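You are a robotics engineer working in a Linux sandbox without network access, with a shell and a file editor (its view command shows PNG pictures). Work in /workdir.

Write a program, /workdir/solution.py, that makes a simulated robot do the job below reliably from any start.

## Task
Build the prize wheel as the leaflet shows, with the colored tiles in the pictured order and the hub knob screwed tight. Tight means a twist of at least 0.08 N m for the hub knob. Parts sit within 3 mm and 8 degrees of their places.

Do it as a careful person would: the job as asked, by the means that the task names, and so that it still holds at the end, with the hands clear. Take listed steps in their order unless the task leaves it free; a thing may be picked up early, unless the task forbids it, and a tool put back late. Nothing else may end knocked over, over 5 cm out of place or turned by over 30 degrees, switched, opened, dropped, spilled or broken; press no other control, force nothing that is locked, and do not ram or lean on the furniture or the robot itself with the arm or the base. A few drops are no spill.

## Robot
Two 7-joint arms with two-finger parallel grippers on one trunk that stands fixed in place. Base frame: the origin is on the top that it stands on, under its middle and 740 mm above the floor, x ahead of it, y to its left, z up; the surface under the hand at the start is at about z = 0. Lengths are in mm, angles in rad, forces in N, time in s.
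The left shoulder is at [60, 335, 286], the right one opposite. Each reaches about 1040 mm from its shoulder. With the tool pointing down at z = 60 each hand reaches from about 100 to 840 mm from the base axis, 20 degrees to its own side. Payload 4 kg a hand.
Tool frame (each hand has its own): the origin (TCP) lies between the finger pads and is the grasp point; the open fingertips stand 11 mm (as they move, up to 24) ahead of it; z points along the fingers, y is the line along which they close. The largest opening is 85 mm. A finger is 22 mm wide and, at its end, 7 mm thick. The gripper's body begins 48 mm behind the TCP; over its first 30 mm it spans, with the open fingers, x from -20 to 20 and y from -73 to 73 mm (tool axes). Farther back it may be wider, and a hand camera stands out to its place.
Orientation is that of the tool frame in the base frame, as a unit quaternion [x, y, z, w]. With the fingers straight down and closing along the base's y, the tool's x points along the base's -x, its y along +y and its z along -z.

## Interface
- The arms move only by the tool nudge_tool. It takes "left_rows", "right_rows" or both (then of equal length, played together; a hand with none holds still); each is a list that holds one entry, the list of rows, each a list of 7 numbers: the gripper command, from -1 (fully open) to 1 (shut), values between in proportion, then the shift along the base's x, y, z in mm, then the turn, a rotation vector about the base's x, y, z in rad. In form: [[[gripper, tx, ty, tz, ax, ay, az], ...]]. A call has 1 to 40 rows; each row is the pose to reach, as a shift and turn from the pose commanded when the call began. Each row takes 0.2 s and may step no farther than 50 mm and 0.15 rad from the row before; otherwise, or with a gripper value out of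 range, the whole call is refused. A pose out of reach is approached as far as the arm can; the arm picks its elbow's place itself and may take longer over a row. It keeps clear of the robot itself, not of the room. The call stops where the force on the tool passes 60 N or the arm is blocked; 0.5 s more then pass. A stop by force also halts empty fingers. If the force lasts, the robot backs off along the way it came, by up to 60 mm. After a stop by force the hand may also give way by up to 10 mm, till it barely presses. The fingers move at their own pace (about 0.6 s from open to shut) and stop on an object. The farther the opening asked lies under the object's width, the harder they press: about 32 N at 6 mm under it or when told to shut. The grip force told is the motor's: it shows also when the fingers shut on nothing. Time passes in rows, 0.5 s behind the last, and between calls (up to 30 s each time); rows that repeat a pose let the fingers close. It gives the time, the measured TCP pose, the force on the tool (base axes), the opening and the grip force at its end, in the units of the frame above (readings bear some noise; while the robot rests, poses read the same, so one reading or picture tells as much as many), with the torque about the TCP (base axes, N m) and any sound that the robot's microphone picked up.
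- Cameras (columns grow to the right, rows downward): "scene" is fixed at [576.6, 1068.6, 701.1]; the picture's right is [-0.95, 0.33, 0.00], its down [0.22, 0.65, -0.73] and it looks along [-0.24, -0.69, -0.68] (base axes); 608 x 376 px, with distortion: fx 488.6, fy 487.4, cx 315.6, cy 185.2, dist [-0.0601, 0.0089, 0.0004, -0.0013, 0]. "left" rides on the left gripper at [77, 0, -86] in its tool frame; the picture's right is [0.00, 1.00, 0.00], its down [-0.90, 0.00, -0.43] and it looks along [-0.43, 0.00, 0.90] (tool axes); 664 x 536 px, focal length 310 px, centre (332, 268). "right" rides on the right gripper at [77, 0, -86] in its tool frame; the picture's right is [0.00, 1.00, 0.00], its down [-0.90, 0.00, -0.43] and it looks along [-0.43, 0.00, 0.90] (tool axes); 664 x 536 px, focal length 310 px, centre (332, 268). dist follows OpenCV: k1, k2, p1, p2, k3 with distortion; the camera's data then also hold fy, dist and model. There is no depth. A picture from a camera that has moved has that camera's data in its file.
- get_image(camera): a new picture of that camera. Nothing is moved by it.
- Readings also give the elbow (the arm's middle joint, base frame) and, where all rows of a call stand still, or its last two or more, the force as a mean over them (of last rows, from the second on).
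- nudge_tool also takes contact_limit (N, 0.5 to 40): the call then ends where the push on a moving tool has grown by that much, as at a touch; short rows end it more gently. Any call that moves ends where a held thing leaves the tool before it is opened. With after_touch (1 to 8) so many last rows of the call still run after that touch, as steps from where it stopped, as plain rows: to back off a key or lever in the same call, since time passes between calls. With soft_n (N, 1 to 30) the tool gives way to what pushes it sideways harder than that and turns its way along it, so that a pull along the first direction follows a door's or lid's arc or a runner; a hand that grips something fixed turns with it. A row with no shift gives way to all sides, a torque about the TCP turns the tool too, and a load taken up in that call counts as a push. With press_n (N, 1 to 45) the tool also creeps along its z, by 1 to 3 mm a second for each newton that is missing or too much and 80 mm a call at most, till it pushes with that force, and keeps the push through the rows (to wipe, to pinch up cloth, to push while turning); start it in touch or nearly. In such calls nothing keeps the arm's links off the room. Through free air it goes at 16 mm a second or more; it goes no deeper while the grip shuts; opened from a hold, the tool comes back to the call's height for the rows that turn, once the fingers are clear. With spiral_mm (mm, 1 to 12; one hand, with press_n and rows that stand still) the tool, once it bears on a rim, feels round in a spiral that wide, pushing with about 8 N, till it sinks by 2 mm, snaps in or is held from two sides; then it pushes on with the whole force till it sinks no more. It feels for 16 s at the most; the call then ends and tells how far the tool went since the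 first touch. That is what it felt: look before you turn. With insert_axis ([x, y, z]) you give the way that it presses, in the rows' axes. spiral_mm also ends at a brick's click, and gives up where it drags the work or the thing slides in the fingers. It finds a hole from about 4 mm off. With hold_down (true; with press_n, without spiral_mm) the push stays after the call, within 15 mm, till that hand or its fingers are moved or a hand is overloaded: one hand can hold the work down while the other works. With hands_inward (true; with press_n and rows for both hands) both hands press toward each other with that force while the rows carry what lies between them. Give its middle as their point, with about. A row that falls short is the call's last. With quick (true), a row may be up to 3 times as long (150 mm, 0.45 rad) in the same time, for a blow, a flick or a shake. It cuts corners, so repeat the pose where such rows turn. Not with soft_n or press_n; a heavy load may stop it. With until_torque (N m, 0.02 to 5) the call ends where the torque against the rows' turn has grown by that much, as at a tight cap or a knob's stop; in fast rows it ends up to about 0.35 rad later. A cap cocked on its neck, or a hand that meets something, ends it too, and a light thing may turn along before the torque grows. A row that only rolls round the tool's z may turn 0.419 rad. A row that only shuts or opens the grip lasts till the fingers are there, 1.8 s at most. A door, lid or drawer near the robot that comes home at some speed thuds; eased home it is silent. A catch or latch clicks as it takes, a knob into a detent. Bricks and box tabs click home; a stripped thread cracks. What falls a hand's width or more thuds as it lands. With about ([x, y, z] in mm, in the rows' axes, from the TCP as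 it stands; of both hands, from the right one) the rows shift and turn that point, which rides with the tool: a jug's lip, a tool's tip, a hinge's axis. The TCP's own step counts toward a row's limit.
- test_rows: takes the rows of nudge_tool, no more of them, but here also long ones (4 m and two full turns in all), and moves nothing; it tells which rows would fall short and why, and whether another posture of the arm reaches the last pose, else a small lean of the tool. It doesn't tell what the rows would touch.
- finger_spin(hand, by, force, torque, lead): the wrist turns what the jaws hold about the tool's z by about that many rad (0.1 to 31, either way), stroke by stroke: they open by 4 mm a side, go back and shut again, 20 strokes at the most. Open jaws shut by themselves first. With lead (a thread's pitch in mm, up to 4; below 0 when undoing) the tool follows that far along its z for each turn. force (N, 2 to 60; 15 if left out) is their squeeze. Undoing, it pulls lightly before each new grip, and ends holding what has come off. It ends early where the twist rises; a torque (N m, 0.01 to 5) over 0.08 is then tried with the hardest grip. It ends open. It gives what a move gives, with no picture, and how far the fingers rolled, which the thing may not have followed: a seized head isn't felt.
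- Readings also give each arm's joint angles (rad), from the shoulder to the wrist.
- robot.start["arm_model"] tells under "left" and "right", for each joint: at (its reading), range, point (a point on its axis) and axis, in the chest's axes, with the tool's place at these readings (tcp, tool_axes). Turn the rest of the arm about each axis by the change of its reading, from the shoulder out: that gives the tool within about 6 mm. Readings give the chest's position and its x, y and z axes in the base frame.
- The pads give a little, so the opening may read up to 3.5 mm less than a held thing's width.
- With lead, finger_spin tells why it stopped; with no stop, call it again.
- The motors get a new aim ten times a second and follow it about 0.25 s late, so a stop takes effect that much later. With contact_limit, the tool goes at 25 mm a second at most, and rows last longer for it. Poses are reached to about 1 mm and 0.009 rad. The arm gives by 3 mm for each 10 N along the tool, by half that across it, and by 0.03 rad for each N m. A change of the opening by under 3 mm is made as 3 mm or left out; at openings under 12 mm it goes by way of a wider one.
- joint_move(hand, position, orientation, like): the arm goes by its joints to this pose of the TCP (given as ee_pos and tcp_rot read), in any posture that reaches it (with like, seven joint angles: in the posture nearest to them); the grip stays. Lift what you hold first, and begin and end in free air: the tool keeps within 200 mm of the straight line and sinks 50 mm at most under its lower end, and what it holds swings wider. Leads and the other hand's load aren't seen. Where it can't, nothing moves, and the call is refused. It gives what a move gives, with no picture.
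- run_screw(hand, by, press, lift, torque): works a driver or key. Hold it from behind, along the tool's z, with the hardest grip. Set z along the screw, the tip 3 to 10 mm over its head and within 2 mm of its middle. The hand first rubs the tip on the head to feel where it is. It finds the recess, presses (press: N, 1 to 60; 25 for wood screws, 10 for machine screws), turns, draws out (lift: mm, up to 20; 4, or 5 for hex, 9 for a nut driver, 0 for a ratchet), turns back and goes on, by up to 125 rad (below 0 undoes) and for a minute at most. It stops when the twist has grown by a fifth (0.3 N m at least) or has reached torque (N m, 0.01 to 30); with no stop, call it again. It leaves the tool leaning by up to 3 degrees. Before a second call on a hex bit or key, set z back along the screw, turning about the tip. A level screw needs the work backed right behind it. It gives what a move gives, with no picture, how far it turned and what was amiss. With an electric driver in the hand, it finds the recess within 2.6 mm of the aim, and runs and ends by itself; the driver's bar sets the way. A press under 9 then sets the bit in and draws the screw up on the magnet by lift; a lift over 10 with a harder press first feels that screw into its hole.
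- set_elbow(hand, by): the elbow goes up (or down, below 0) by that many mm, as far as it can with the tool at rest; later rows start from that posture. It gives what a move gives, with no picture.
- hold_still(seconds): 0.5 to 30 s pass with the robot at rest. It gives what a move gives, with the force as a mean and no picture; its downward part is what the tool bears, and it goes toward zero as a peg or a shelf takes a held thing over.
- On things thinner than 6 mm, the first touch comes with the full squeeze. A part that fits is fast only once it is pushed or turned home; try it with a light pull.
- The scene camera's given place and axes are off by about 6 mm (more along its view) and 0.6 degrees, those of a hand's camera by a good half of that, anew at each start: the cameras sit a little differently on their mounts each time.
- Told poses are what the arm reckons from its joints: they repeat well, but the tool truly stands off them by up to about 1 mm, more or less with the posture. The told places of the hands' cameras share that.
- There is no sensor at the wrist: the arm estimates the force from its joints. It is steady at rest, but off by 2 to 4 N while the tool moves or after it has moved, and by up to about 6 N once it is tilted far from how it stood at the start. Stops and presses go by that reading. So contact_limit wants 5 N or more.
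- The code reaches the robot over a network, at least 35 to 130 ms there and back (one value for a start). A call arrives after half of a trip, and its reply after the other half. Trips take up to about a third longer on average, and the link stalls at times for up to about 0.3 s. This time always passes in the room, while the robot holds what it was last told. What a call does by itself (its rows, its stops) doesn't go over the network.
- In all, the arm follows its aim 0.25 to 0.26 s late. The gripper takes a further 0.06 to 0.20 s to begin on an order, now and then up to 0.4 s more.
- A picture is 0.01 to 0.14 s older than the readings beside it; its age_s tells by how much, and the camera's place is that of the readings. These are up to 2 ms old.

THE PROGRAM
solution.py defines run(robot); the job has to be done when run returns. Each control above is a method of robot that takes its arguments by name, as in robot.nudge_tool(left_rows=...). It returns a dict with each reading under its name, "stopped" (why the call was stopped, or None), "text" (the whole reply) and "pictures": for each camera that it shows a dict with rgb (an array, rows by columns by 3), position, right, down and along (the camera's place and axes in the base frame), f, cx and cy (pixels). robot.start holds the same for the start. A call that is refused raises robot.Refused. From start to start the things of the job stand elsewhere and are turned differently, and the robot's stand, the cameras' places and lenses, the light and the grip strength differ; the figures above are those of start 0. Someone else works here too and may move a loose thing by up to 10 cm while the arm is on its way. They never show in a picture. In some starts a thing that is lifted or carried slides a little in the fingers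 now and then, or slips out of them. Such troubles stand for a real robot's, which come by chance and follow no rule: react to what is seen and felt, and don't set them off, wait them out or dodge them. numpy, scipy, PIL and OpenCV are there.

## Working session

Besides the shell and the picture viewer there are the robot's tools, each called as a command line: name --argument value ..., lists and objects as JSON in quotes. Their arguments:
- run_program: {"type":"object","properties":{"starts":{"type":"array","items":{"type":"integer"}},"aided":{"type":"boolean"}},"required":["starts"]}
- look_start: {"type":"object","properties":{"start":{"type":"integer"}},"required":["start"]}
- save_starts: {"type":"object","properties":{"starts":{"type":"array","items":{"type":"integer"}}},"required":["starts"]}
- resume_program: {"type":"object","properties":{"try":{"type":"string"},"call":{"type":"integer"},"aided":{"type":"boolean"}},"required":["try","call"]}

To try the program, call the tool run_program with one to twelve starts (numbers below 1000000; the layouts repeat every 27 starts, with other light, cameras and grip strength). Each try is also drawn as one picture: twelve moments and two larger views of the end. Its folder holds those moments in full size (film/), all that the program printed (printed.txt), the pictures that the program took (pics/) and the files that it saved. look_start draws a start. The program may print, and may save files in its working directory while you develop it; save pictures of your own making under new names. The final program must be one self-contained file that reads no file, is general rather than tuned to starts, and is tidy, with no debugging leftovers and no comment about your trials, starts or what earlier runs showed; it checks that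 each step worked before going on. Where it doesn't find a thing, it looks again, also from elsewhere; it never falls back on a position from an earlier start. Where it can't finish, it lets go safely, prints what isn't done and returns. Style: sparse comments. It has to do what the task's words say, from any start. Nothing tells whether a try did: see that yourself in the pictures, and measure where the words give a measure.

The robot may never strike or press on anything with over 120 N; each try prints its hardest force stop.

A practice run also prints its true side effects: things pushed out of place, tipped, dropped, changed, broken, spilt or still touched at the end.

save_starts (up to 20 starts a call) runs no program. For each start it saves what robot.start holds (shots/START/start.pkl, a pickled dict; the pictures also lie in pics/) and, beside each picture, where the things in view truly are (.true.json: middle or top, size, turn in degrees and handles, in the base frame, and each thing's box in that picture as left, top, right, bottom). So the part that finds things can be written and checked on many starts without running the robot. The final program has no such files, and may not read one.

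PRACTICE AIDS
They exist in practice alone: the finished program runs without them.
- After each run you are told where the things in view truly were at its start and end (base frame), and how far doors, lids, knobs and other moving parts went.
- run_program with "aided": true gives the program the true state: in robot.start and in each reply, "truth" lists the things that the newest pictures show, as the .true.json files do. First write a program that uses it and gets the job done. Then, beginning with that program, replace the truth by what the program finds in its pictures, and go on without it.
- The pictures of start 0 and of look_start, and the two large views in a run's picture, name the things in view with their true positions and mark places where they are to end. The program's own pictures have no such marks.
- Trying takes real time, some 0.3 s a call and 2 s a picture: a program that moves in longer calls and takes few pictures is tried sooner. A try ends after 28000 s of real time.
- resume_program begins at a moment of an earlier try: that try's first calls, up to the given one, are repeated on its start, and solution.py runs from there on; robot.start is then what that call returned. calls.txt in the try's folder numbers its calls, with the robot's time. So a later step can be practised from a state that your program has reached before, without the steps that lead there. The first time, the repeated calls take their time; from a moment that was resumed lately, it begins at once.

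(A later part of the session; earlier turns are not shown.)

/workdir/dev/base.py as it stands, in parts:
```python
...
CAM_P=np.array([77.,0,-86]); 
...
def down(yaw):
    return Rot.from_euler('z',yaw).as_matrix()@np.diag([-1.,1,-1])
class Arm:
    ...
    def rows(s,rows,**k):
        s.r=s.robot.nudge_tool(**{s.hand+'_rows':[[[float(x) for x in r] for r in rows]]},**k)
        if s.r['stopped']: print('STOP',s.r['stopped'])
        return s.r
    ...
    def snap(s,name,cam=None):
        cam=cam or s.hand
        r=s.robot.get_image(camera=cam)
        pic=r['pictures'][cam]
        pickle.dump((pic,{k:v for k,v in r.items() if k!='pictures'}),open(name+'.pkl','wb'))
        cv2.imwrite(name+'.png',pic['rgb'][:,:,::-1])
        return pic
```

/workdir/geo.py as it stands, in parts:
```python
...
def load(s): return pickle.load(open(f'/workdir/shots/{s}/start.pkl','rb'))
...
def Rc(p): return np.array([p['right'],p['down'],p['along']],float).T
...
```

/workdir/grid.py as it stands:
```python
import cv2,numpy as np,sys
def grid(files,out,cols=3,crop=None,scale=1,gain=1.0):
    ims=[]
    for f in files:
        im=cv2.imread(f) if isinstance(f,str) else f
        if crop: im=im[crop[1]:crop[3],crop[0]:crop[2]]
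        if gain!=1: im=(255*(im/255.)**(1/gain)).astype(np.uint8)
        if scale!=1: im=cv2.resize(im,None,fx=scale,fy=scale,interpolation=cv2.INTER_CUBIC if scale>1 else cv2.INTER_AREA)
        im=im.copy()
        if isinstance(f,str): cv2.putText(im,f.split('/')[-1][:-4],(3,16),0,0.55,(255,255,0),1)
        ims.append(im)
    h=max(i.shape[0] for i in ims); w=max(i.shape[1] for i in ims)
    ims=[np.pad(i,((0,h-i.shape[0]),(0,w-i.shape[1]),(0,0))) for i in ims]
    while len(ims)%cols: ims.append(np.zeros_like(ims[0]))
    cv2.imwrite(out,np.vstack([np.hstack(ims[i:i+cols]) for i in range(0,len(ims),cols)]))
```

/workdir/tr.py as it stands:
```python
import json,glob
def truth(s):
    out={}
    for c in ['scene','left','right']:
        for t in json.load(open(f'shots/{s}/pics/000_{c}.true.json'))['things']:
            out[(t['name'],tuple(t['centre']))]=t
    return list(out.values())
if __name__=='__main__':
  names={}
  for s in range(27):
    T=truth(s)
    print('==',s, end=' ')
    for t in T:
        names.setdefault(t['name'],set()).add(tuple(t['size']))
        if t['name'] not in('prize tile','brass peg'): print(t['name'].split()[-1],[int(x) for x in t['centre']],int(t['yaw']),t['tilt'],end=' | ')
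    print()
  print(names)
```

View /workdir/v/a.png

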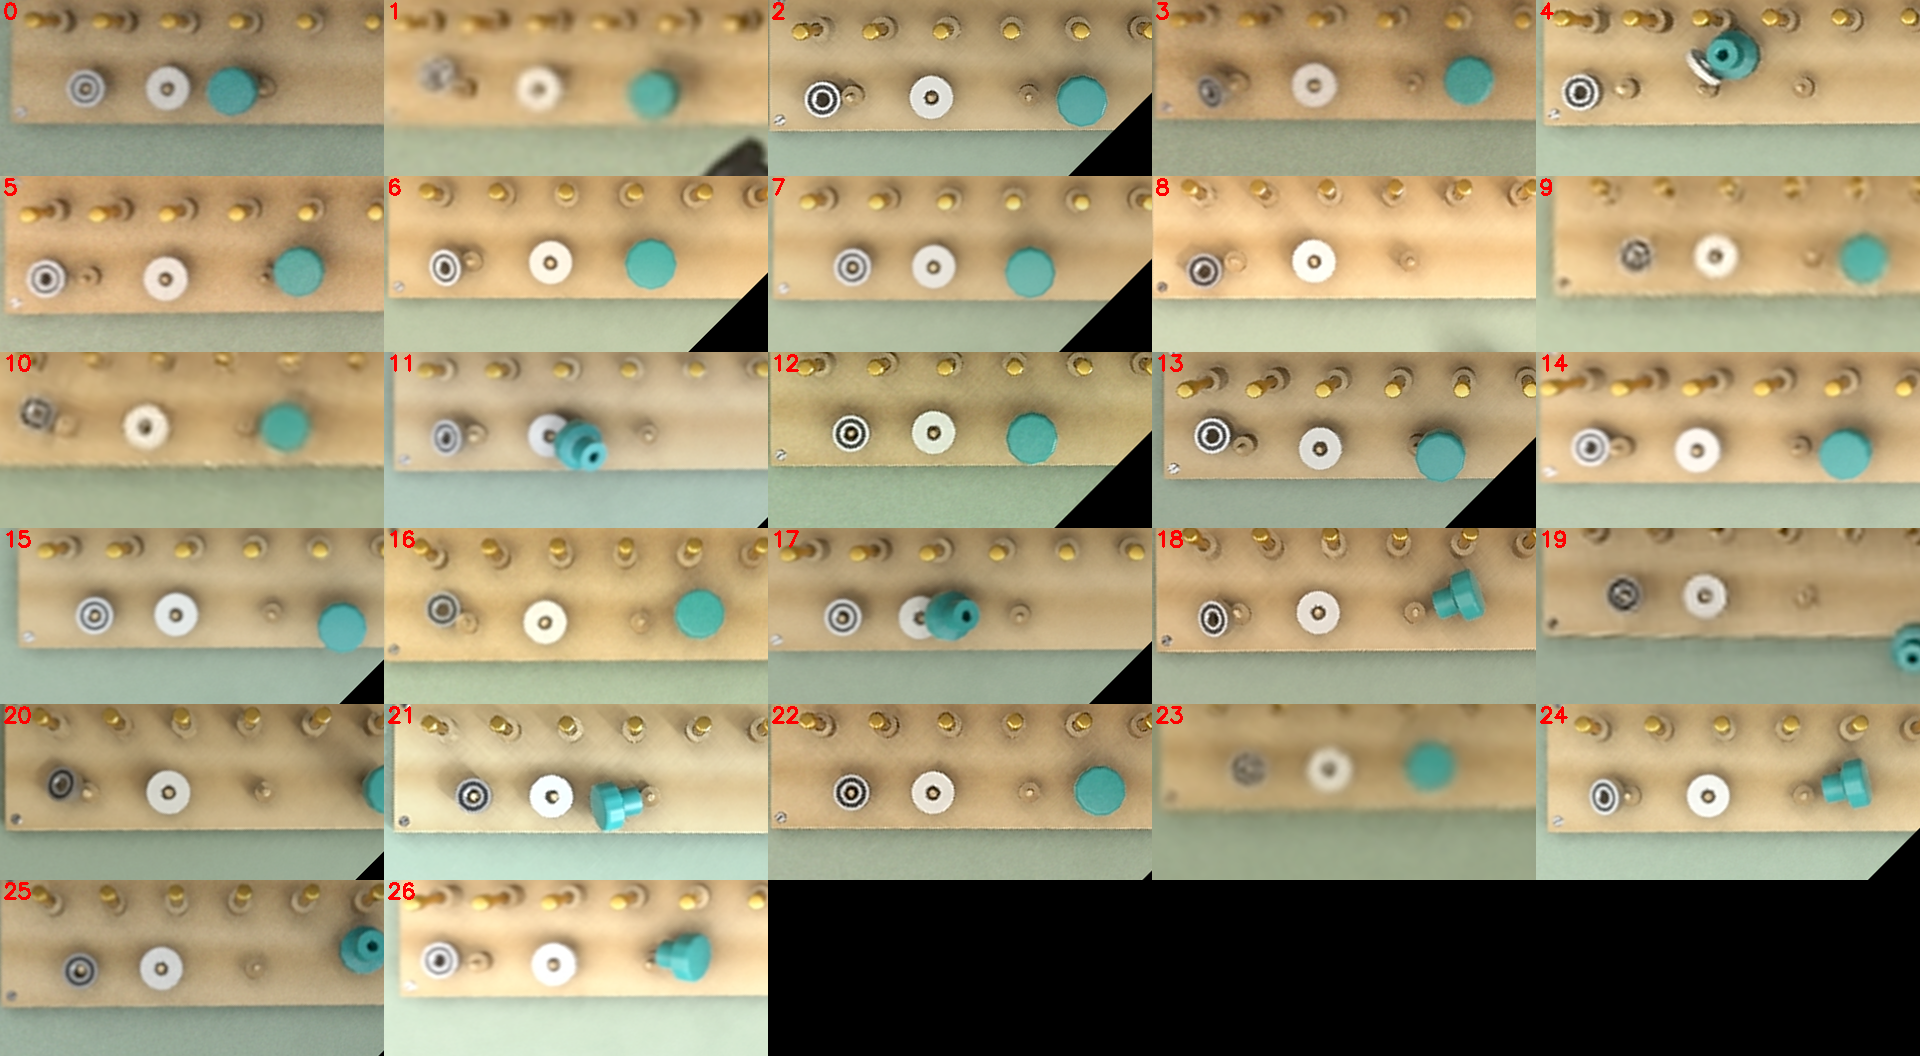

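```bash
cd /workdir; cat > dev/kin.py <<'E'
def rotm(v):
    return cv2.Rodrigues(np.asarray(v, float))[0]


def rotv(R):
    return Rot.from_matrix(R).as_rotvec()


def wrap(a, period=2 * np.pi):
    return (a + period / 2) % period - period / 2


class Kinematics:
    def __init__(self, start, hand):
        m = start["arm_model"][hand]
        C = np.array(start["chest axes"], float).T
        c = np.array(start["chest position"], float)
        self.q0 = np.array(m["at"])
        self.limit = np.array(m["range"])
        self.point = np.array(m["point"]) @ C.T + c
        self.axis = np.array(m["axis"]) @ C.T
        self.axis /= np.linalg.norm(self.axis, axis=1, keepdims=True)
        self.tcp = C @ m["tcp"] + c
        self.frame = Rot.from_matrix(C @ np.array(m["tool_axes"]).T).as_matrix()
        self.shoulder = np.array([*self.point[0, :2], self.point[1, 2]])
        self.upper = np.linalg.norm(self.point[3] - self.point[1])
        self.fore = np.linalg.norm(self.point[5] - self.point[3])
        self.hand = np.linalg.norm(self.tcp - self.point[5])

    def forward(self, q):
        R, t = np.eye(3), np.zeros(3)
        points, axes = [], []
        for p, a, d in zip(self.point, self.axis, q - self.q0):
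            points.append(R @ p + t)
            axes.append(R @ a)
            S = rotm(a * d)
            t = t + R @ (p - S @ p)
            R = R @ S
        return R @ self.tcp + t, R @ self.frame, np.array(points), np.array(axes)

    def solve(self, p, R, swivel=0.0):
        """Joint angles for a pose with the elbow up, or None."""
        w = p - self.hand * R[:, 2] - self.shoulder
        d = np.linalg.norm(w)
        c = (d * d - self.upper ** 2 - self.fore ** 2) / (2 * self.upper * self.fore)
        if abs(c) > 0.995:
            return None
        q4 = np.arccos(c)
        q2 = np.arccos(w[2] / d) - np.arctan2(self.fore * np.sin(q4), self.upper + self.fore * c)
        q = np.array([np.arctan2(w[1], w[0]) * self.axis[0, 2], q2, swivel, q4, 0, max(np.pi - q2 - q4, 0.3), 0])
        _, S, _, axes = self.forward(q)
        q[6] = np.arctan2(np.cross(S[:, 0], R[:, 0]) @ axes[6], S[:, 0] @ R[:, 0])
        free = [0, 1, 3, 4, 5, 6]
        for _ in range(30):
            t, S, points, axes = self.forward(q)
            e = np.r_[(p - t) / 300, rotv(R @ S.T)]
            if np.abs(e).max() < 1e-3:
                return wrap(q)
            J = np.c_[np.cross(axes, t - points) / 300, axes].T[:, free]
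            step = np.linalg.solve(J.T @ J + 1e-4 * np.eye(6), J.T @ e)
            q[free] += step / max(1, np.abs(step).max() / 0.4)
        return None

    def margin(self, q):
        return np.minimum(q - self.limit[:, 0], self.limit[:, 1] - q).min()
E
cat >> dev/base.py <<'E'
    def jm(s,p,R,sw=0.):
        if not hasattr(s,'k'): s.k=Kinematics(s.robot.start,s.hand)
        q=s.k.solve(np.array(p,float),R,sw)
        if q is None or s.k.margin(q)<0: print('no ik',p,q); return False
        t0=s.r['time']
        try: s.r=s.robot.joint_move(hand=s.hand,position=[float(x) for x in p],orientation=[float(x) for x in Rot.from_matrix(R).as_quat()],like=[float(x) for x in q])
        except s.robot.Refused as e: print('refused',e); return False
        print('jm',np.array(p),s.p-p,rotv(s.R@R.T)*1000,q,np.array(s.r[s.hand+'_joint angles'])-q,round(s.r['time']-t0,1),s.r['stopped'])
        return True
E
cat > dev/e1.py <<'E'
def pose(yaw,tilt=0):
    return down(np.radians(yaw))@rotm([0,np.radians(tilt),0])
def run(robot):
    a=Arm(robot,'left')
    b=Arm(robot,'right')
    b.jm([300,-300,350],down(np.pi))
    def view(name,tgt,yaw,h,tilt=0,back=0):
        R=pose(yaw,tilt)
        p=np.array([tgt[0],tgt[1],h])+R[:,0]*back
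        if a.jm(p,R): a.snap(name)
    view('w0',(587,496),0,200)
    view('w1',(587,496),-60,110)
    view('w2',(587,496),-120,80)
    view('w3',(587,496),-180,80)
    view('w4',(587,496),120,80)
    view('w5',(587,496),60,80)
    view('w6',(587,496),135,70,-30)
    view('w7',(587,496),135,90,25)
    view('r0',(400,620),135,90,0)
    view('r1',(400,630),135,65,-30)
    view('r2',(380,610),135,65,-30)
    view('r3',(400,620),-45,90,0)
    view('r4',(400,620),-45,70,-30)
    view('f0',(388,341),-45,130,0)
    view('f1',(388,341),135,110,-30)
    view('f2',(388,341),135,110,0)
    view('p0',(260,470),135,140,0)
    view('p1',(260,450),160,120,-30)
    view('p2',(200,410),-135,140,-25)
    view('g0',(450,300),-135,200)
    for i,g in enumerate([-0.5,0,0.5,0.8,1]):
        a.g=g; a.rows([[g,0,0,0,0,0,0]]*3); print(g,a.r['left_finger_gap'],a.r['left_gripper_force']); a.snap(f'g{i+1}')
    print(a.r['text'])
E
cat dev/base.py dev/kin.py dev/e1.py > solution.py
python3 - <<'E'
import sys; sys.path.insert(0,'.')
from solution import *
from tr import truth
import pickle
st=pickle.load(open('shots/0/start.pkl','rb'))
for h in ['left','right']:
    k=Kinematics(st,h); print(k.upper,k.fore,k.hand,k.shoulder)
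    print(k.solve(np.array([400,400 if h=='left' else -400,50.]),down(np.pi)))
k=Kinematics(st,'left')
for t in (-30,30): print(t,pose(135,t)[:,2], pose(135,t)@CAM_P)
for s in range(27):
    T=[t for t in truth(s) if t['name']=='prize tile']
    print(s,' '.join(f"{t['centre'][0]:.0f},{t['centre'][1]:.0f},{t['yaw']:.0f}({np.hypot(t['centre'][0]-60,t['centre'][1]-330):.0f}|{np.hypot(t['centre'][0]-60,t['centre'][1]+330):.0f})" for t in T)) if s in (0,1,4,9,10,13,17,19,23,24) else 0
E
```

```text
420.8163615496645 314.4577297010693 309.50008077543697 [ 59.97 329.79 285.9 ]
[-0.21  0.54  0.    2.17  0.    0.42  0.21]
420.8192385706347 314.3496518654149 309.50006462035134 [  59.83 -330.21  285.9 ]
[-0.21  0.54  0.    2.17  0.    0.42  0.21]
-30 [-0.35  0.35 -0.87] [ 77.56 -77.56  35.98]
30 [ 0.35 -0.35 -0.87] [ 16.75 -16.75 112.98]
0 274,154,-134(277|529) 144,273,-152(102|609) 103,104,-122(230|436) 187,53,-113(305|404) 193,186,-147(196|533) 28,210,-120(124|541)
1 206,-226,141(575|179) 361,-45,144(481|415) 175,-57,136(404|296) 130,-130,120(465|212) 307,-118,170(512|326) 286,37,122(370|431)
4 287,134,-127(300|517) 133,274,-144(92|608) 104,104,-139(230|436) 201,27,-141(334|384) 206,220,-121(183|569) 54,182,-119(148|512)
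9 199,-217,137(564|179) 339,-78,136(494|376) 217,-65,134(425|308) 90,-121,170(452|211) 288,-136,138(519|299) 296,53,103(364|450)
10 165,-267,153(606|122) 338,-86,136(500|370) 198,-62,127(416|301) 99,-117,132(449|217) 271,-143,154(518|282) 284,26,109(378|421)
13 317,138,-146(321|534) 151,266,-105(111|603) 115,112,-142(225|445) 202,65,-108(301|420) 220,213,-133(198|566)
17 286,141,-133(295|522) 178,272,-137(131|613) 114,103,-117(233|436) 206,39,-134(326|397) 220,189,-142(213|543) 86,217,-108(116|548)
19 168,-246,132(586|137) 338,-67,133(485|383) 181,-64,131(412|292) 101,-114,148(446|220) 267,-128,123(503|289) 346,77,113(382|497)
23 204,-229,137(577|176) 369,-40,135(482|424) 177,-42,132(390|311) 114,-94,149(427|242) 231,-138,108(498|257) 263,3,173(385|390)
24 300,133,-156(310|522) 140,273,-120(98|608) 119,112,-136(226|446) 208,68,-141(301|425) 221,211,-126(200|564)
```

run_program --starts '[2]'

```text
start 2: the program ran to its end; ended at 92 s after 51 calls; force stops 0; side effects: none; picture: runs/006_start2/film.png
truly, at the start (base frame, mm): prize wheel foot middle [342.0, 338.0, 36.0], turned -145.0 degrees; ball bearing middle [438.0, 677.0, 12.0], turned -139.0 degrees; wooden wheel middle [565.0, 470.0, 16.0], turned -133.0 degrees; prize tile middle [308.0, 109.0, 7.0], turned -142.0 degrees; brass peg middle [470.0, 647.0, 27.0], turned -135.0 degrees; prize tile middle [139.0, 265.0, 7.0], turned -132.0 degrees; brass peg middle [442.0, 619.0, 27.0], turned -135.0 degrees; prize tile middle [139.0, 125.0, 7.0], turned -143.0 degrees; brass peg middle [414.0, 590.0, 27.0], turned -135.0 degrees; prize tile middle [216.0, 50.0, 7.0], turned -135.0 degrees; brass peg middle [385.0, 562.0, 27.0], turned -135.0 degrees; prize tile middle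 [239.0, 185.0, 7.0], turned -128.0 degrees; brass peg middle [357.0, 534.0, 27.0], turned -135.0 degrees; prize tile middle [36.0, 208.0, 7.0], turned -137.0 degrees; brass peg middle [329.0, 506.0, 27.0], turned -135.0 degrees; nylon washer middle [391.0, 627.0, 17.0], turned -135.0 degrees
truly, at the end (base frame, mm): prize wheel foot middle [342.0, 338.0, 36.0], turned -145.0 degrees; ball bearing middle [438.0, 677.0, 12.0], turned -139.0 degrees; wooden wheel middle [565.0, 470.0, 16.0], turned -133.0 degrees; prize tile middle [308.0, 109.0, 7.0], turned -142.0 degrees; prize tile middle [139.0, 265.0, 7.0], turned -132.0 degrees; prize tile middle [139.0, 125.0, 7.0], turned -143.0 degrees; prize tile middle [216.0, 50.0, 7.0], turned -135.0 degrees; brass peg middle [386.0, 562.0, 27.0], turned -145.0 degrees; prize tile middle [239.0, 185.0, 7.0], turned -128.0 degrees; brass peg middle [357.0, 534.0, 27.0], turned -135.0 degrees; prize tile middle [36.0, 208.0, 7.0], turned -137.0 degrees; brass peg middle [329.0, 506.0, 27.0], turned -135.0 degrees; nylon washer middle [391.0, 627.0, 17.0], turned -135.0 degrees; pointer post middle [231.0, 441.0, 44.0], turned -135.0 degrees; red pointer middle [184.0, 392.0, 22.0], turned -143.0 degrees; hub knob middle [326.0, 563.0, 21.0], turned -139.0 degrees
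6   0.96  0.76] [ 0.    0.    0.01 -0.01 -0.01  0.    0.01] 2.9 None
jm [380. 610.  65.] [ 0.1  0.3 -0.5] [-1.2  -2.18 -0.39] [-0.38  0.75  0.    1.8   0.62  0.92  0.7 ] [ 0.01 -0.    0.01 -0.   -0.01 -0.01  0.01] 1.1 None
jm [400. 620.  90.] [ 0.  -0.3 -0.3] [ 0.77  1.85 -0.49] [-0.71  0.6   0.    1.81  0.    0.73 -1.65] [ 0.04  0.    0.05  0.   -0.04  0.    0.04] 7.5 None
jm [400. 620.  70.] [ 0.   0.3 -0.1] [ 3.74  0.56 -4.22] [-1.05  0.74  0.    1.8  -0.68  0.88 -0.79] [ 0.01 -0.    0.02  0.   -0.01  0.    0.01] 3.3 None
jm [388. 341. 130.] [ 0.6 -0.4  0.1] [-4.78  4.14  3.97] [-0.04  0.32  0.    2.15  0.    0.67 -2.32] [ 0.03  0.    0.04 -0.   -0.03  0.01  0.03] 5.2 None
jm [388. 341. 110.] [-0.1  0.2  0.2] [ 4.83 -3.14  6.73] [0.22 0.64 0.   1.82 0.3  1.15 0.38] [-0.   -0.   -0.01  0.    0.01  0.   -0.02] 8.5 None
jm [388. 341. 110.] [0.6 0.2 0.4] [-2.61 -1.08 -0.49] [-0.04  0.37  0.    2.17  0.    0.6   0.82] [-0.01  0.   -0.01 -0.    0.    0.    0.  ] 2.4 None
jm [260. 470. 140.] [ 0.   0.6 -0.3] [-2.61 -1.08 -0.49] [-0.62  0.14  0.    2.37  0.    0.63  1.4 ] [ 0.06 -0.    0.07  0.   -0.02  0.    0.03] 2.5 None
jm [260. 450. 120.] [-0.1  0.  -0.1] [-3.69 -1.48  2.55] [-0.2   0.48  0.    2.13  0.31  1.01  0.31] [ 0.02 -0.    0.03  0.   -0.01 -0.    0.02] 3.9 None
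jm [200. 410. 140.] [-0.3  0.   0.4] [ 2.88 -3.43 -1.87] [-0.64  0.3   0.    2.29 -0.07  0.99 -0.09] [ 0.02 -0.01  0.02  0.   -0.   -0.    0.01] 2.0 None
jm [450. 300. 200.] [ 0.1 -0.6  0.1] [0.32 4.46 0.49] [ 0.07  0.32  0.    1.85  0.    0.98 -0.86] [ 0.    0.    0.   -0.   -0.    0.01 -0.  ] 3.0 None
-0.5 64.5 0.1
0 42.5 0.0
0.5 21.1 0.1
0.8 8.8 0.0
1 0.0 29.2
time: 91.6
left_ee_pos: [450.1, 299.9, 199.8]
left_tcp_rot: [0.924, 0.383, 0.001, -0.001]
left_ft_force: [0.0, 0.1, -0.2]
left_mean force: [-0.09, -0.01, -0.32]
left_torque: [0.02, 0.01, 0.12]
left_finger_gap: 0.0
left_gripper_force: 29.2
left_joint angles: [0.077, 0.316, 0.003, 1.85, 0.002, 0.974, -0.862]
left_elbow: [191.0, 325.1, 686.2]
right_ee_pos: [300.2, -300.3, 350.0]
right_tcp_rot: [1.0, 0.0, 0.0, 0.001]
right_ft_force: [-0.4, 0.6, -0.7]
right_mean force: [-0.41, 0.5, -0.97]
right_torque: [-0.04, -0.11, -0.15]
right_finger_gap: 85.1
right_gripper_force: 0.0
right_joint angles: [0.14, -0.168, 0.016, 1.869, 0.003, 1.438, -0.124]
right_elbow: [-7.9, -345.1, 701.1]
left joints allow a turn about the tool's z of: [5.061, -3.491]
chest position: [-0.2, -0.1, 285.9]
chest axes: [[1.0, 0.0, 0.0], [0.0, 1.0, 0.0], [0.0, 0.0, 1.0]]
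```

```bash
cd /workdir; ls -l --time-style=full-iso runs/006_start2 | head -5; python3 -c "
from grid import grid
d='runs/006_start2/'
grid([d+n+'.png' for n in 'w6 r2 r4 f1 p1 p2'.split()],'v/a.png',gain=1.2)
grid([d+n+'.png' for n in 'g0 g1 g2 g3 g4 g5'.split()],'v/b.png',gain=1.8,crop=(0,250,664,536))
"
```

```text
total 38560
-rw-r--r-- 1 agent agent    1036 1970-01-01 00:00:00.000000000 +0000 calls.txt
-rw-r--r-- 1 agent agent 1068275 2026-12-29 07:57:14.920732435 +0000 f0.pkl
-rw-r--r-- 1 agent agent  413329 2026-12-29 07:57:14.932313241 +0000 f0.png
-rw-r--r-- 1 agent agent 1068275 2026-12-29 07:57:22.798644096 +0000 f1.pkl
```

View /workdir/v/a.png

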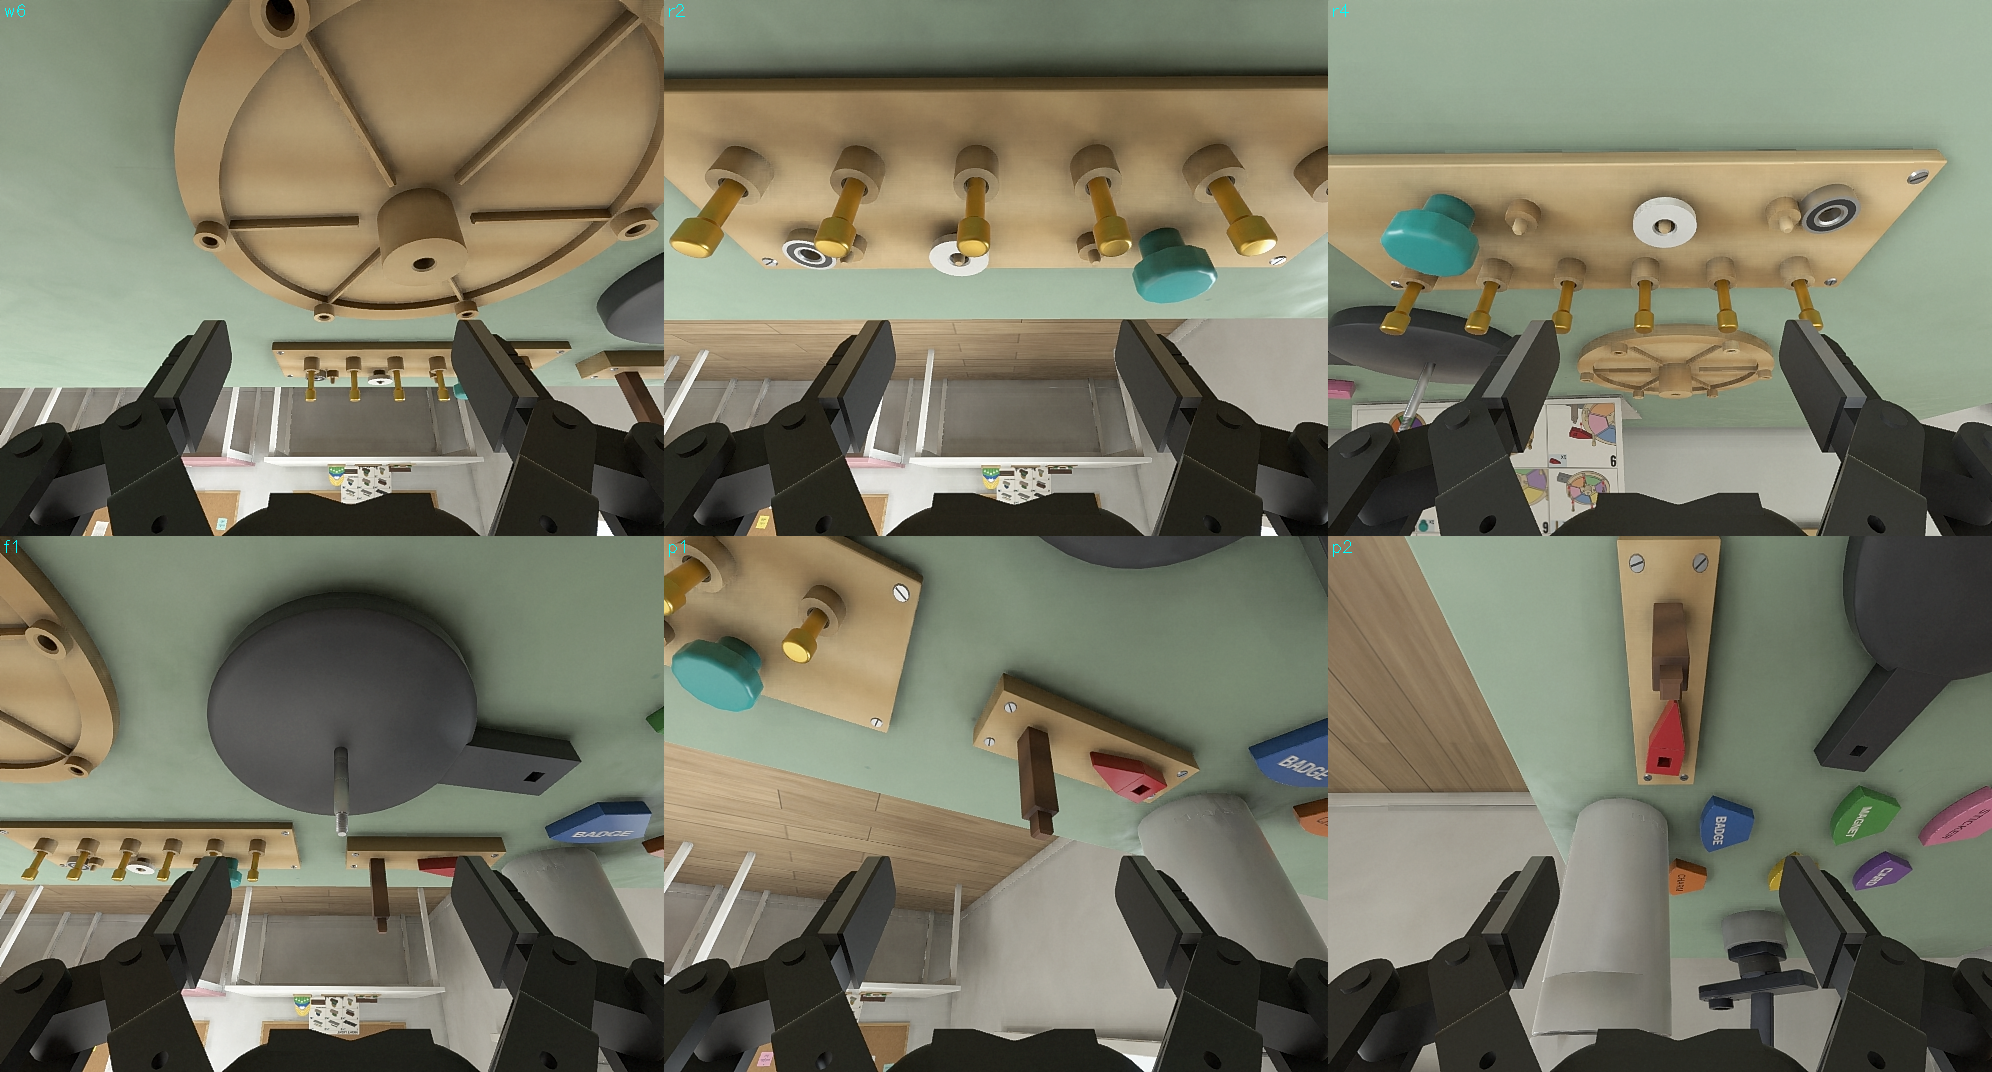

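View /workdir/v/b.png

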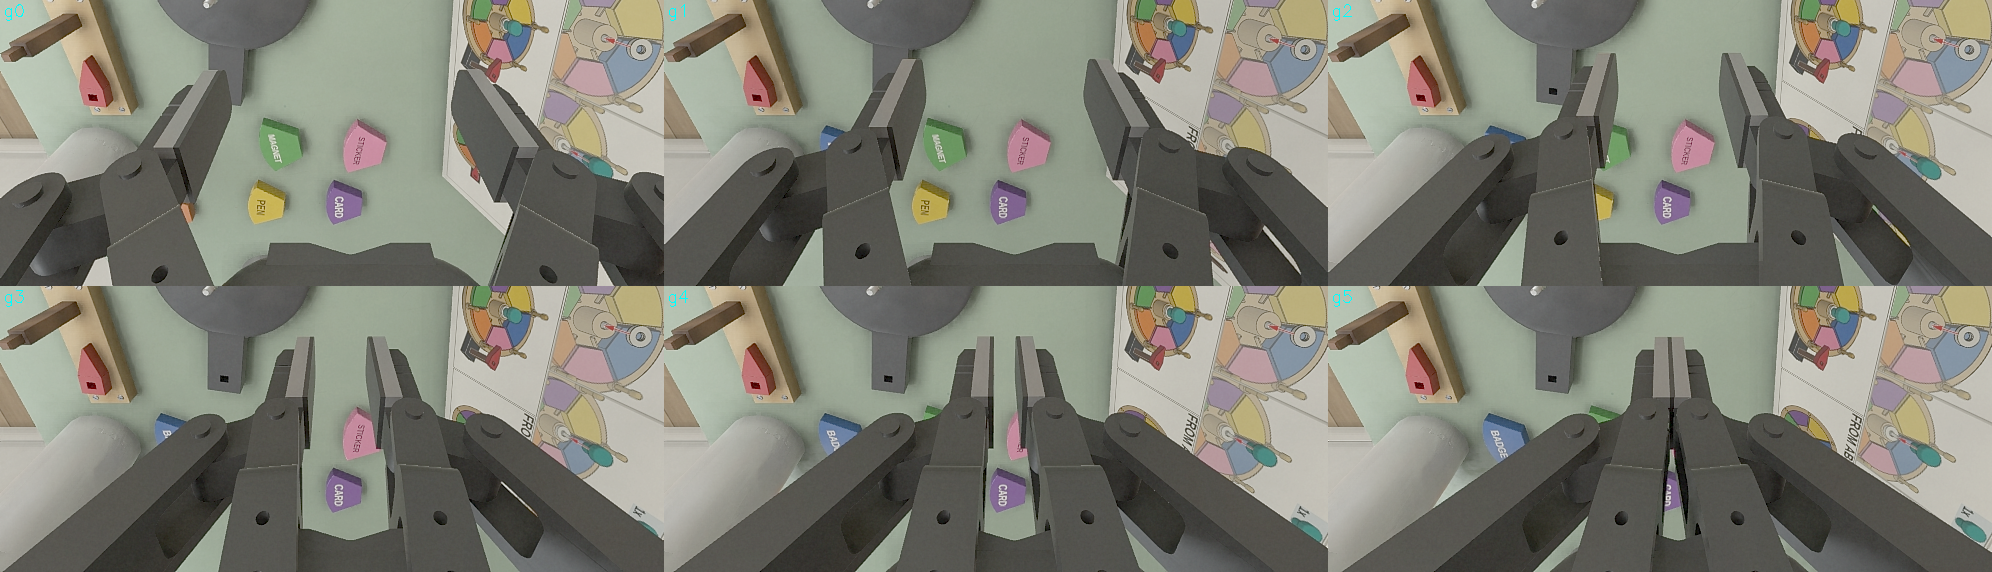

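```bash
cd /workdir; python3 - <<'E'
from geo import *
from scipy.spatial.transform import Rotation as Rot
P=[];Rs=[]
for s in range(27):
    d=load(s)
    for h in('left','right'):
        p=d['pictures'][h]; R=Rot.from_quat(d[h+'_tcp_rot']).as_matrix()
        P.append(R.T@(p['position']-d[h+'_ee_pos'])); Rs.append(R.T@Rc(p))
import glob
for f in glob.glob('runs/006_start2/*.pkl'):
    p,d=pickle.load(open(f,'rb')); h='left'; R=Rot.from_quat(d[h+'_tcp_rot']).as_matrix()
    P.append(R.T@(p['position']-d[h+'_ee_pos'])); Rs.append(R.T@Rc(p))
np.set_printoptions(precision=5)
print(np.mean(P,0),np.std(P,0)); print(np.mean(Rs,0),np.std(Rs,0).max())
np.set_printoptions(precision=1)
d='runs/006_start2/'
from grid import grid
def z(n,box,s):
    im=cv2.imread(d+n+'.png')[box[1]:box[3],box[0]:box[2]]
    im=cv2.resize(im,None,fx=s,fy=s,interpolation=cv2.INTER_CUBIC)
    im=(255*(im/255.)**(1/1.3)).astype(np.uint8)
    for x in range((box[0]//20+1)*20,box[2],20):
        X=int((x-box[0]+.5)*s); cv2.line(im,(X,0),(X,8),(0,0,255)); cv2.putText(im,str(x),(X-12,20),0,0.4,(0,0,255))
    for y in range((box[1]//20+1)*20,box[3],20):
        Y=int((y-box[1]+.5)*s); cv2.line(im,(0,Y),(8,Y),(0,0,255)); cv2.putText(im,str(y),(9,Y+4),0,0.4,(0,0,255))
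    return im
grid([z('r2',(260,130,410,280),4),z('r2',(400,180,570,320),3.5),z('r4',(40,170,240,300),3),z('f1',(290,180,400,320),4.2),z('p1',(330,170,520,320),3.2),z('r4',(400,160,560,290),3.7)],'v/a.png')
E
```

```text
Traceback (most recent call last):
  File "<stdin>", line 11, in <module>
KeyError: 'left_tcp_rot'
```

View /workdir/v/a.png

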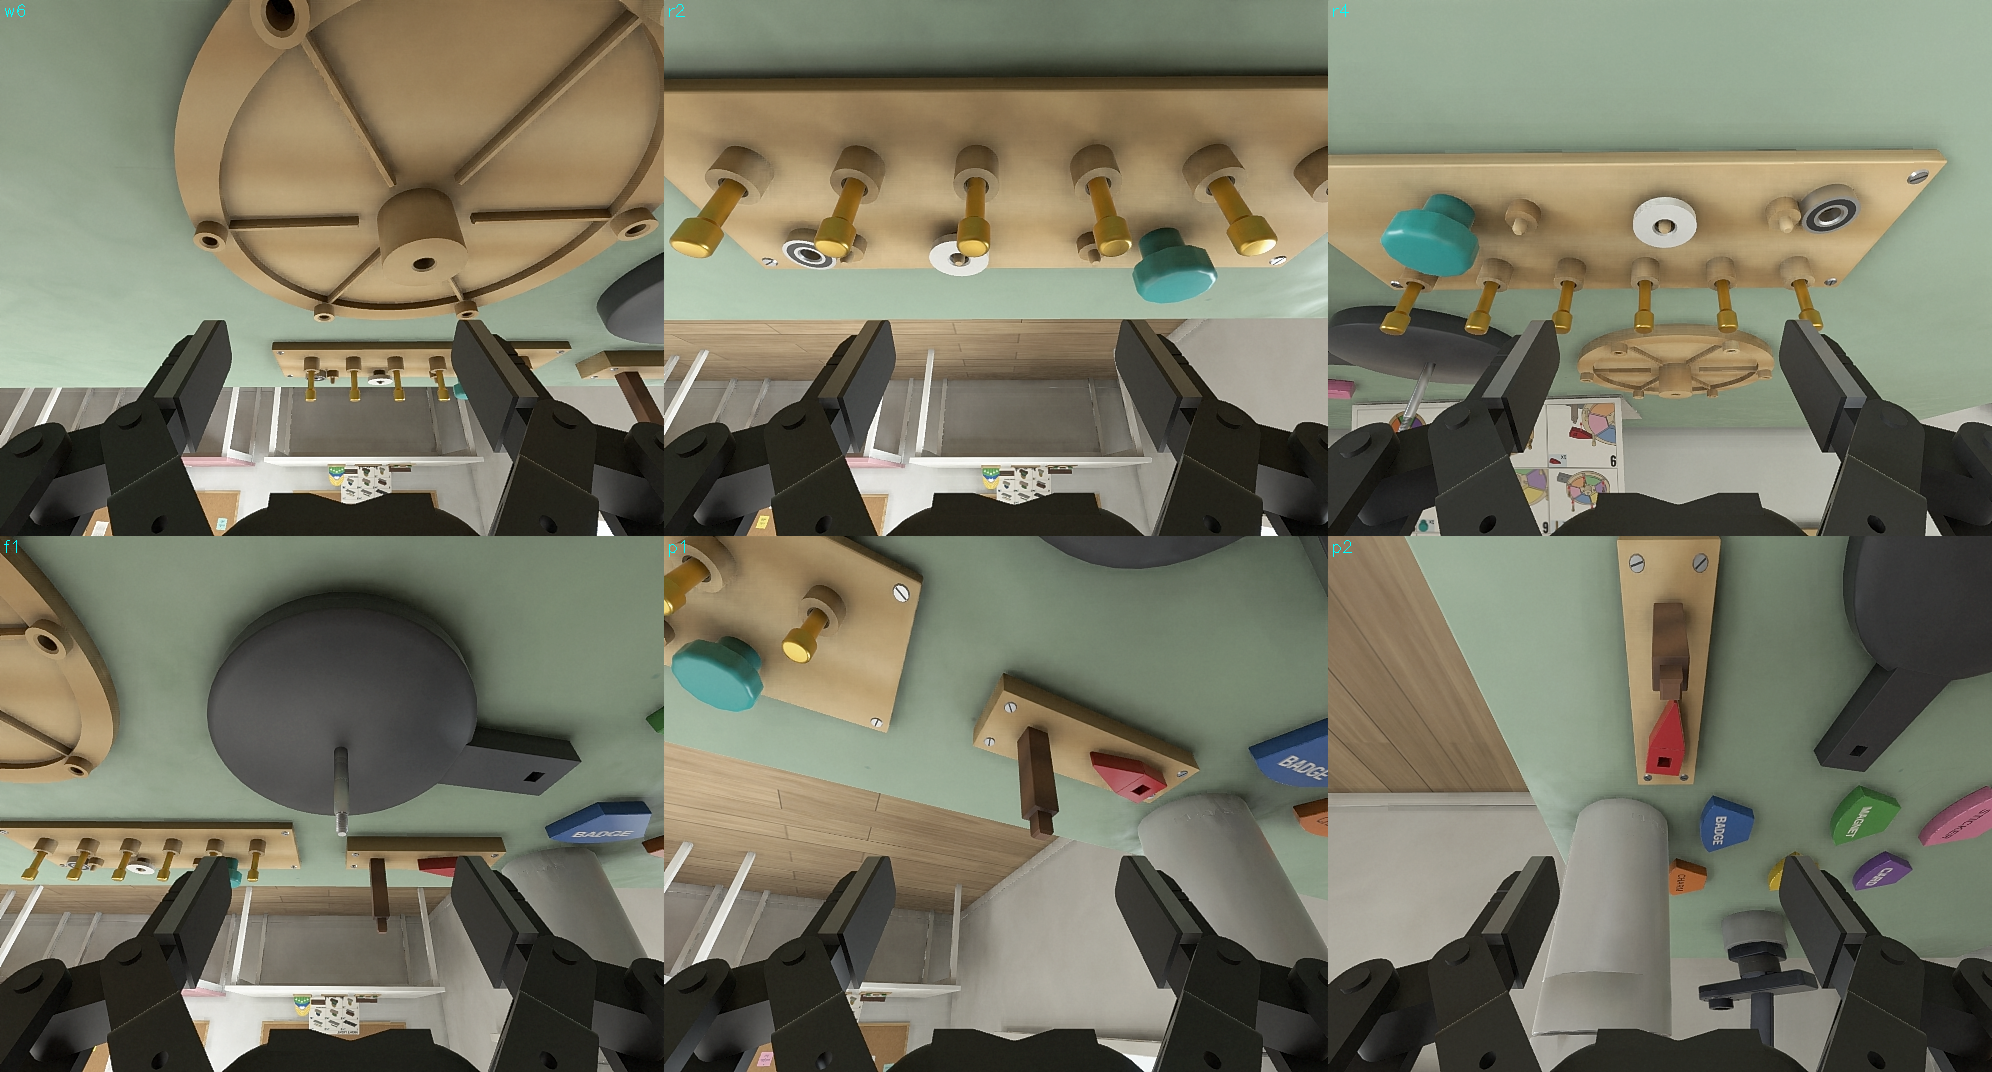

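```bash
cd /workdir; cat >> grid.py <<'E'
def zoom(f,box,s,gain=1.3):
    im=(cv2.imread(f) if isinstance(f,str) else f)[box[1]:box[3],box[0]:box[2]]
    im=cv2.resize(im,None,fx=s,fy=s,interpolation=cv2.INTER_CUBIC)
    im=(255*(im/255.)**(1/gain)).astype(np.uint8)
    for x in range((box[0]//20+1)*20,box[2],20):
        X=int((x-box[0]+.5)*s); cv2.line(im,(X,0),(X,8),(0,0,255)); cv2.putText(im,str(x),(X-12,20),0,0.4,(0,0,255))
    for y in range((box[1]//20+1)*20,box[3],20):
        Y=int((y-box[1]+.5)*s); cv2.line(im,(0,Y),(8,Y),(0,0,255)); cv2.putText(im,str(y),(9,Y+4),0,0.4,(0,0,255))
    return im
E
python3 - <<'E'
from geo import *
from scipy.spatial.transform import Rotation as Rot
P=[];Rs=[]
for s in range(27):
    d=load(s)
    for h in('left','right'):
        p=d['pictures'][h]; R=Rot.from_quat(d[h+'_tcp_rot']).as_matrix()
        P.append(R.T@(p['position']-d[h+'_ee_pos'])); Rs.append(R.T@Rc(p))
print(pickle.load(open('runs/006_start2/f0.pkl','rb'))[1])
np.set_printoptions(precision=5)
print(np.mean(P,0),np.std(P,0)); print(np.mean(Rs,0),np.std(Rs,0).max())
d='runs/006_start2/'
from grid import *
z=lambda n,b,s: zoom(d+n+'.png',b,s)
grid([z('r2',(260,130,410,280),3.5),z('r2',(400,180,570,320),3.1),z('r4',(40,170,240,300),2.6),z('f1',(270,180,410,320),3.7),z('p1',(330,170,520,320),2.8),z('r4',(400,160,560,290),3.3)],'v/a.png')
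E
```

```text
{'stopped': None, 'text': 'taken', 'taken': ''}
[ 76.94675   0.04072 -85.71944] [0.39819 0.41078 0.25537]
[[-0.00029 -0.90274 -0.43021]
 [ 1.      -0.00033 -0.00003]
 [-0.00013 -0.43021  0.90274]] 0.0009072095746924616
```

View /workdir/v/a.png

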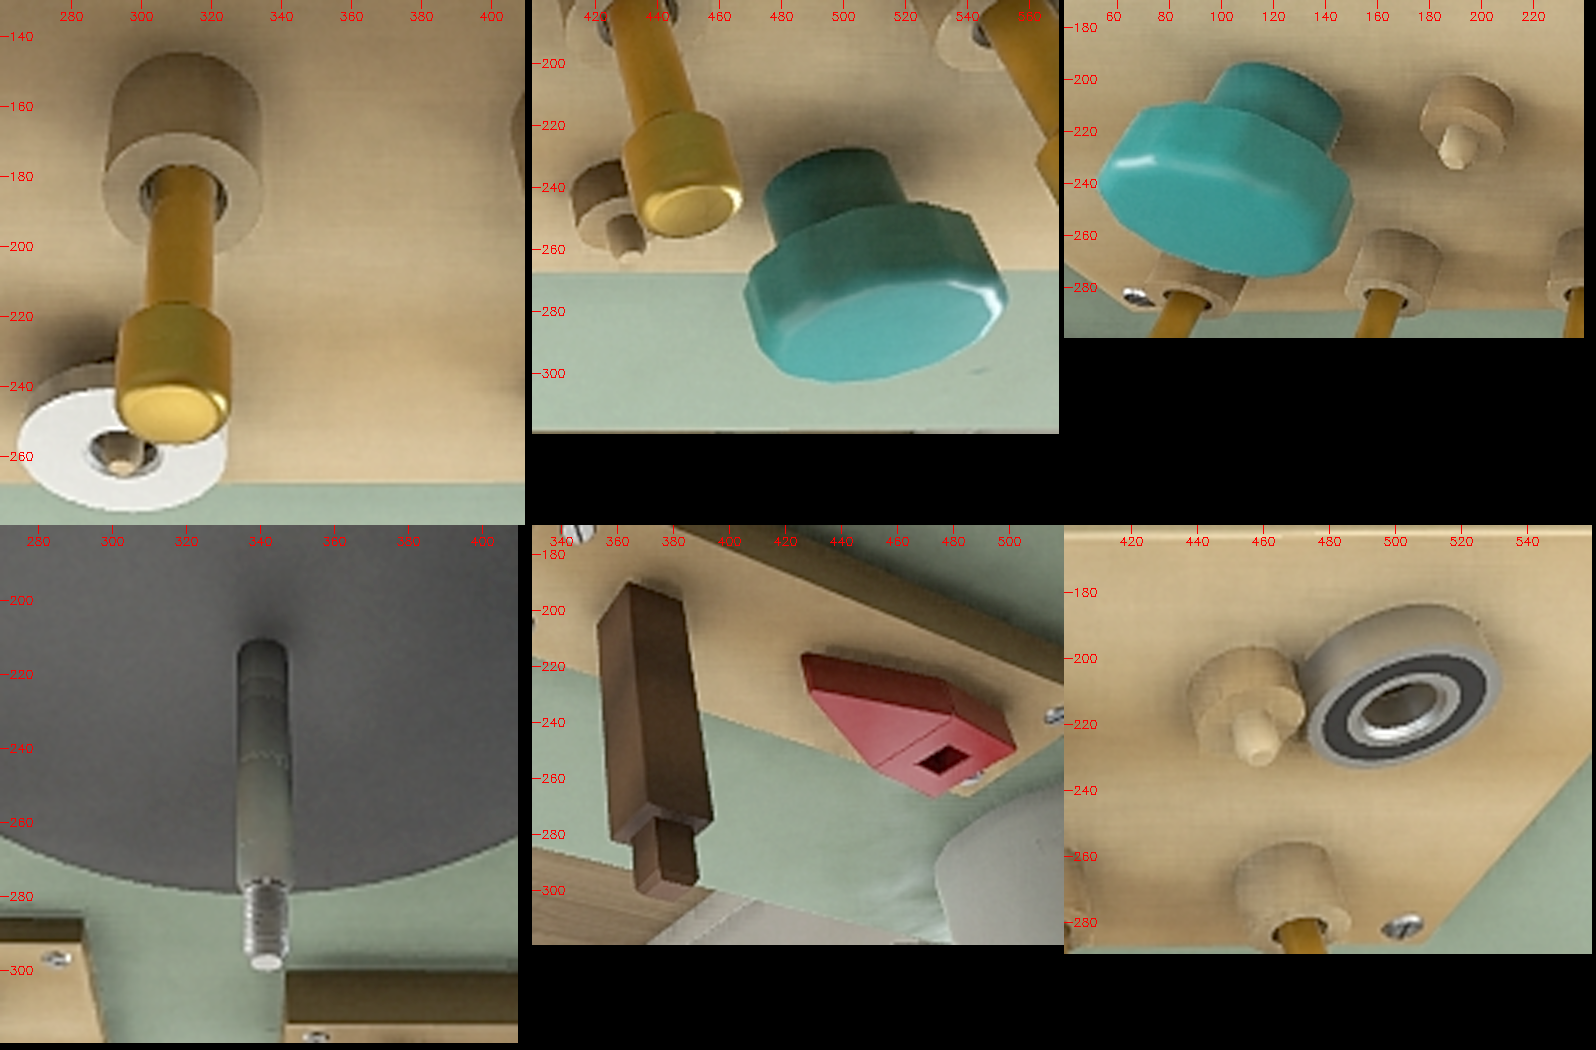

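```bash
cd /workdir; python3 - <<'E'
from geo import *
from scipy.spatial.transform import Rotation as Rot
for s in range(0,27,3):
    d=load(s)
    for h in('left','right'):
        p=d['pictures'][h]; R=Rot.from_quat(d[h+'_tcp_rot']).as_matrix()
        A=np.array(d['arm_model'][h]['tool_axes']).T
        print(s,R.T@(p['position']-d[h+'_ee_pos']), Rot.from_matrix(R.T@Rc(p)@np.array([[0,1,0],[-0.9027,0,-0.4302],[-0.4302,0,0.9027]])).as_rotvec()*1000, p['age_s'],end='   ')
    print()
E
```

```text
0 [ 77.4  -0.1 -85.8] [-0.67  0.45  1.33] 0.047   0 [ 77.6   -0.06 -85.8 ] [-0.29  0.04 -0.28] 0.046   
3 [ 77.    0.3 -85.7] [-0.08 -1.52  1.25] 0.053   3 [ 77.3   0.7 -85.8] [ 0.62 -1.52  1.15] 0.029   
6 [ 76.93   0.07 -86.05] [-1.37  0.66 -0.59] 0.042   6 [ 77.67  -0.1  -85.54] [-0.15 -0.3  -0.76] 0.025   
9 [ 76.2    0.15 -85.9 ] [-0.58 -0.99  0.61] 0.106   9 [ 76.1    0.15 -85.9 ] [-0.77 -0.63  0.78] 0.092   
12 [ 77.5   0.1 -85.7] [-0.99 -0.54  0.62] 0.052   12 [ 77.2   0.3 -85.8] [-0.63  0.27  0.64] 0.054   
15 [ 77.2    0.57 -85.8 ] [ 1.22 -0.27  0.15] 0.083   15 [ 77.     0.55 -85.6 ] [ 0.63  0.13 -0.59] 0.1   
18 [ 76.9   0.5 -85.8] [0.18 0.09 1.72] 0.026   18 [ 76.87   0.6  -85.35] [-0.02  0.24  0.73] 0.026   
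21 [ 76.6    0.27 -86.  ] [-0.01  0.31  1.44] 0.031   21 [ 76.7   0.6 -85.8] [-1.15 -0.09  1.12] 0.023   
24 [ 77.2  -0.2 -85.5] [-0.46  0.09 -0.73] 0.024   24 [ 76.4   0.5 -85.7] [-0.14  0.    0.43] 0.028   
```

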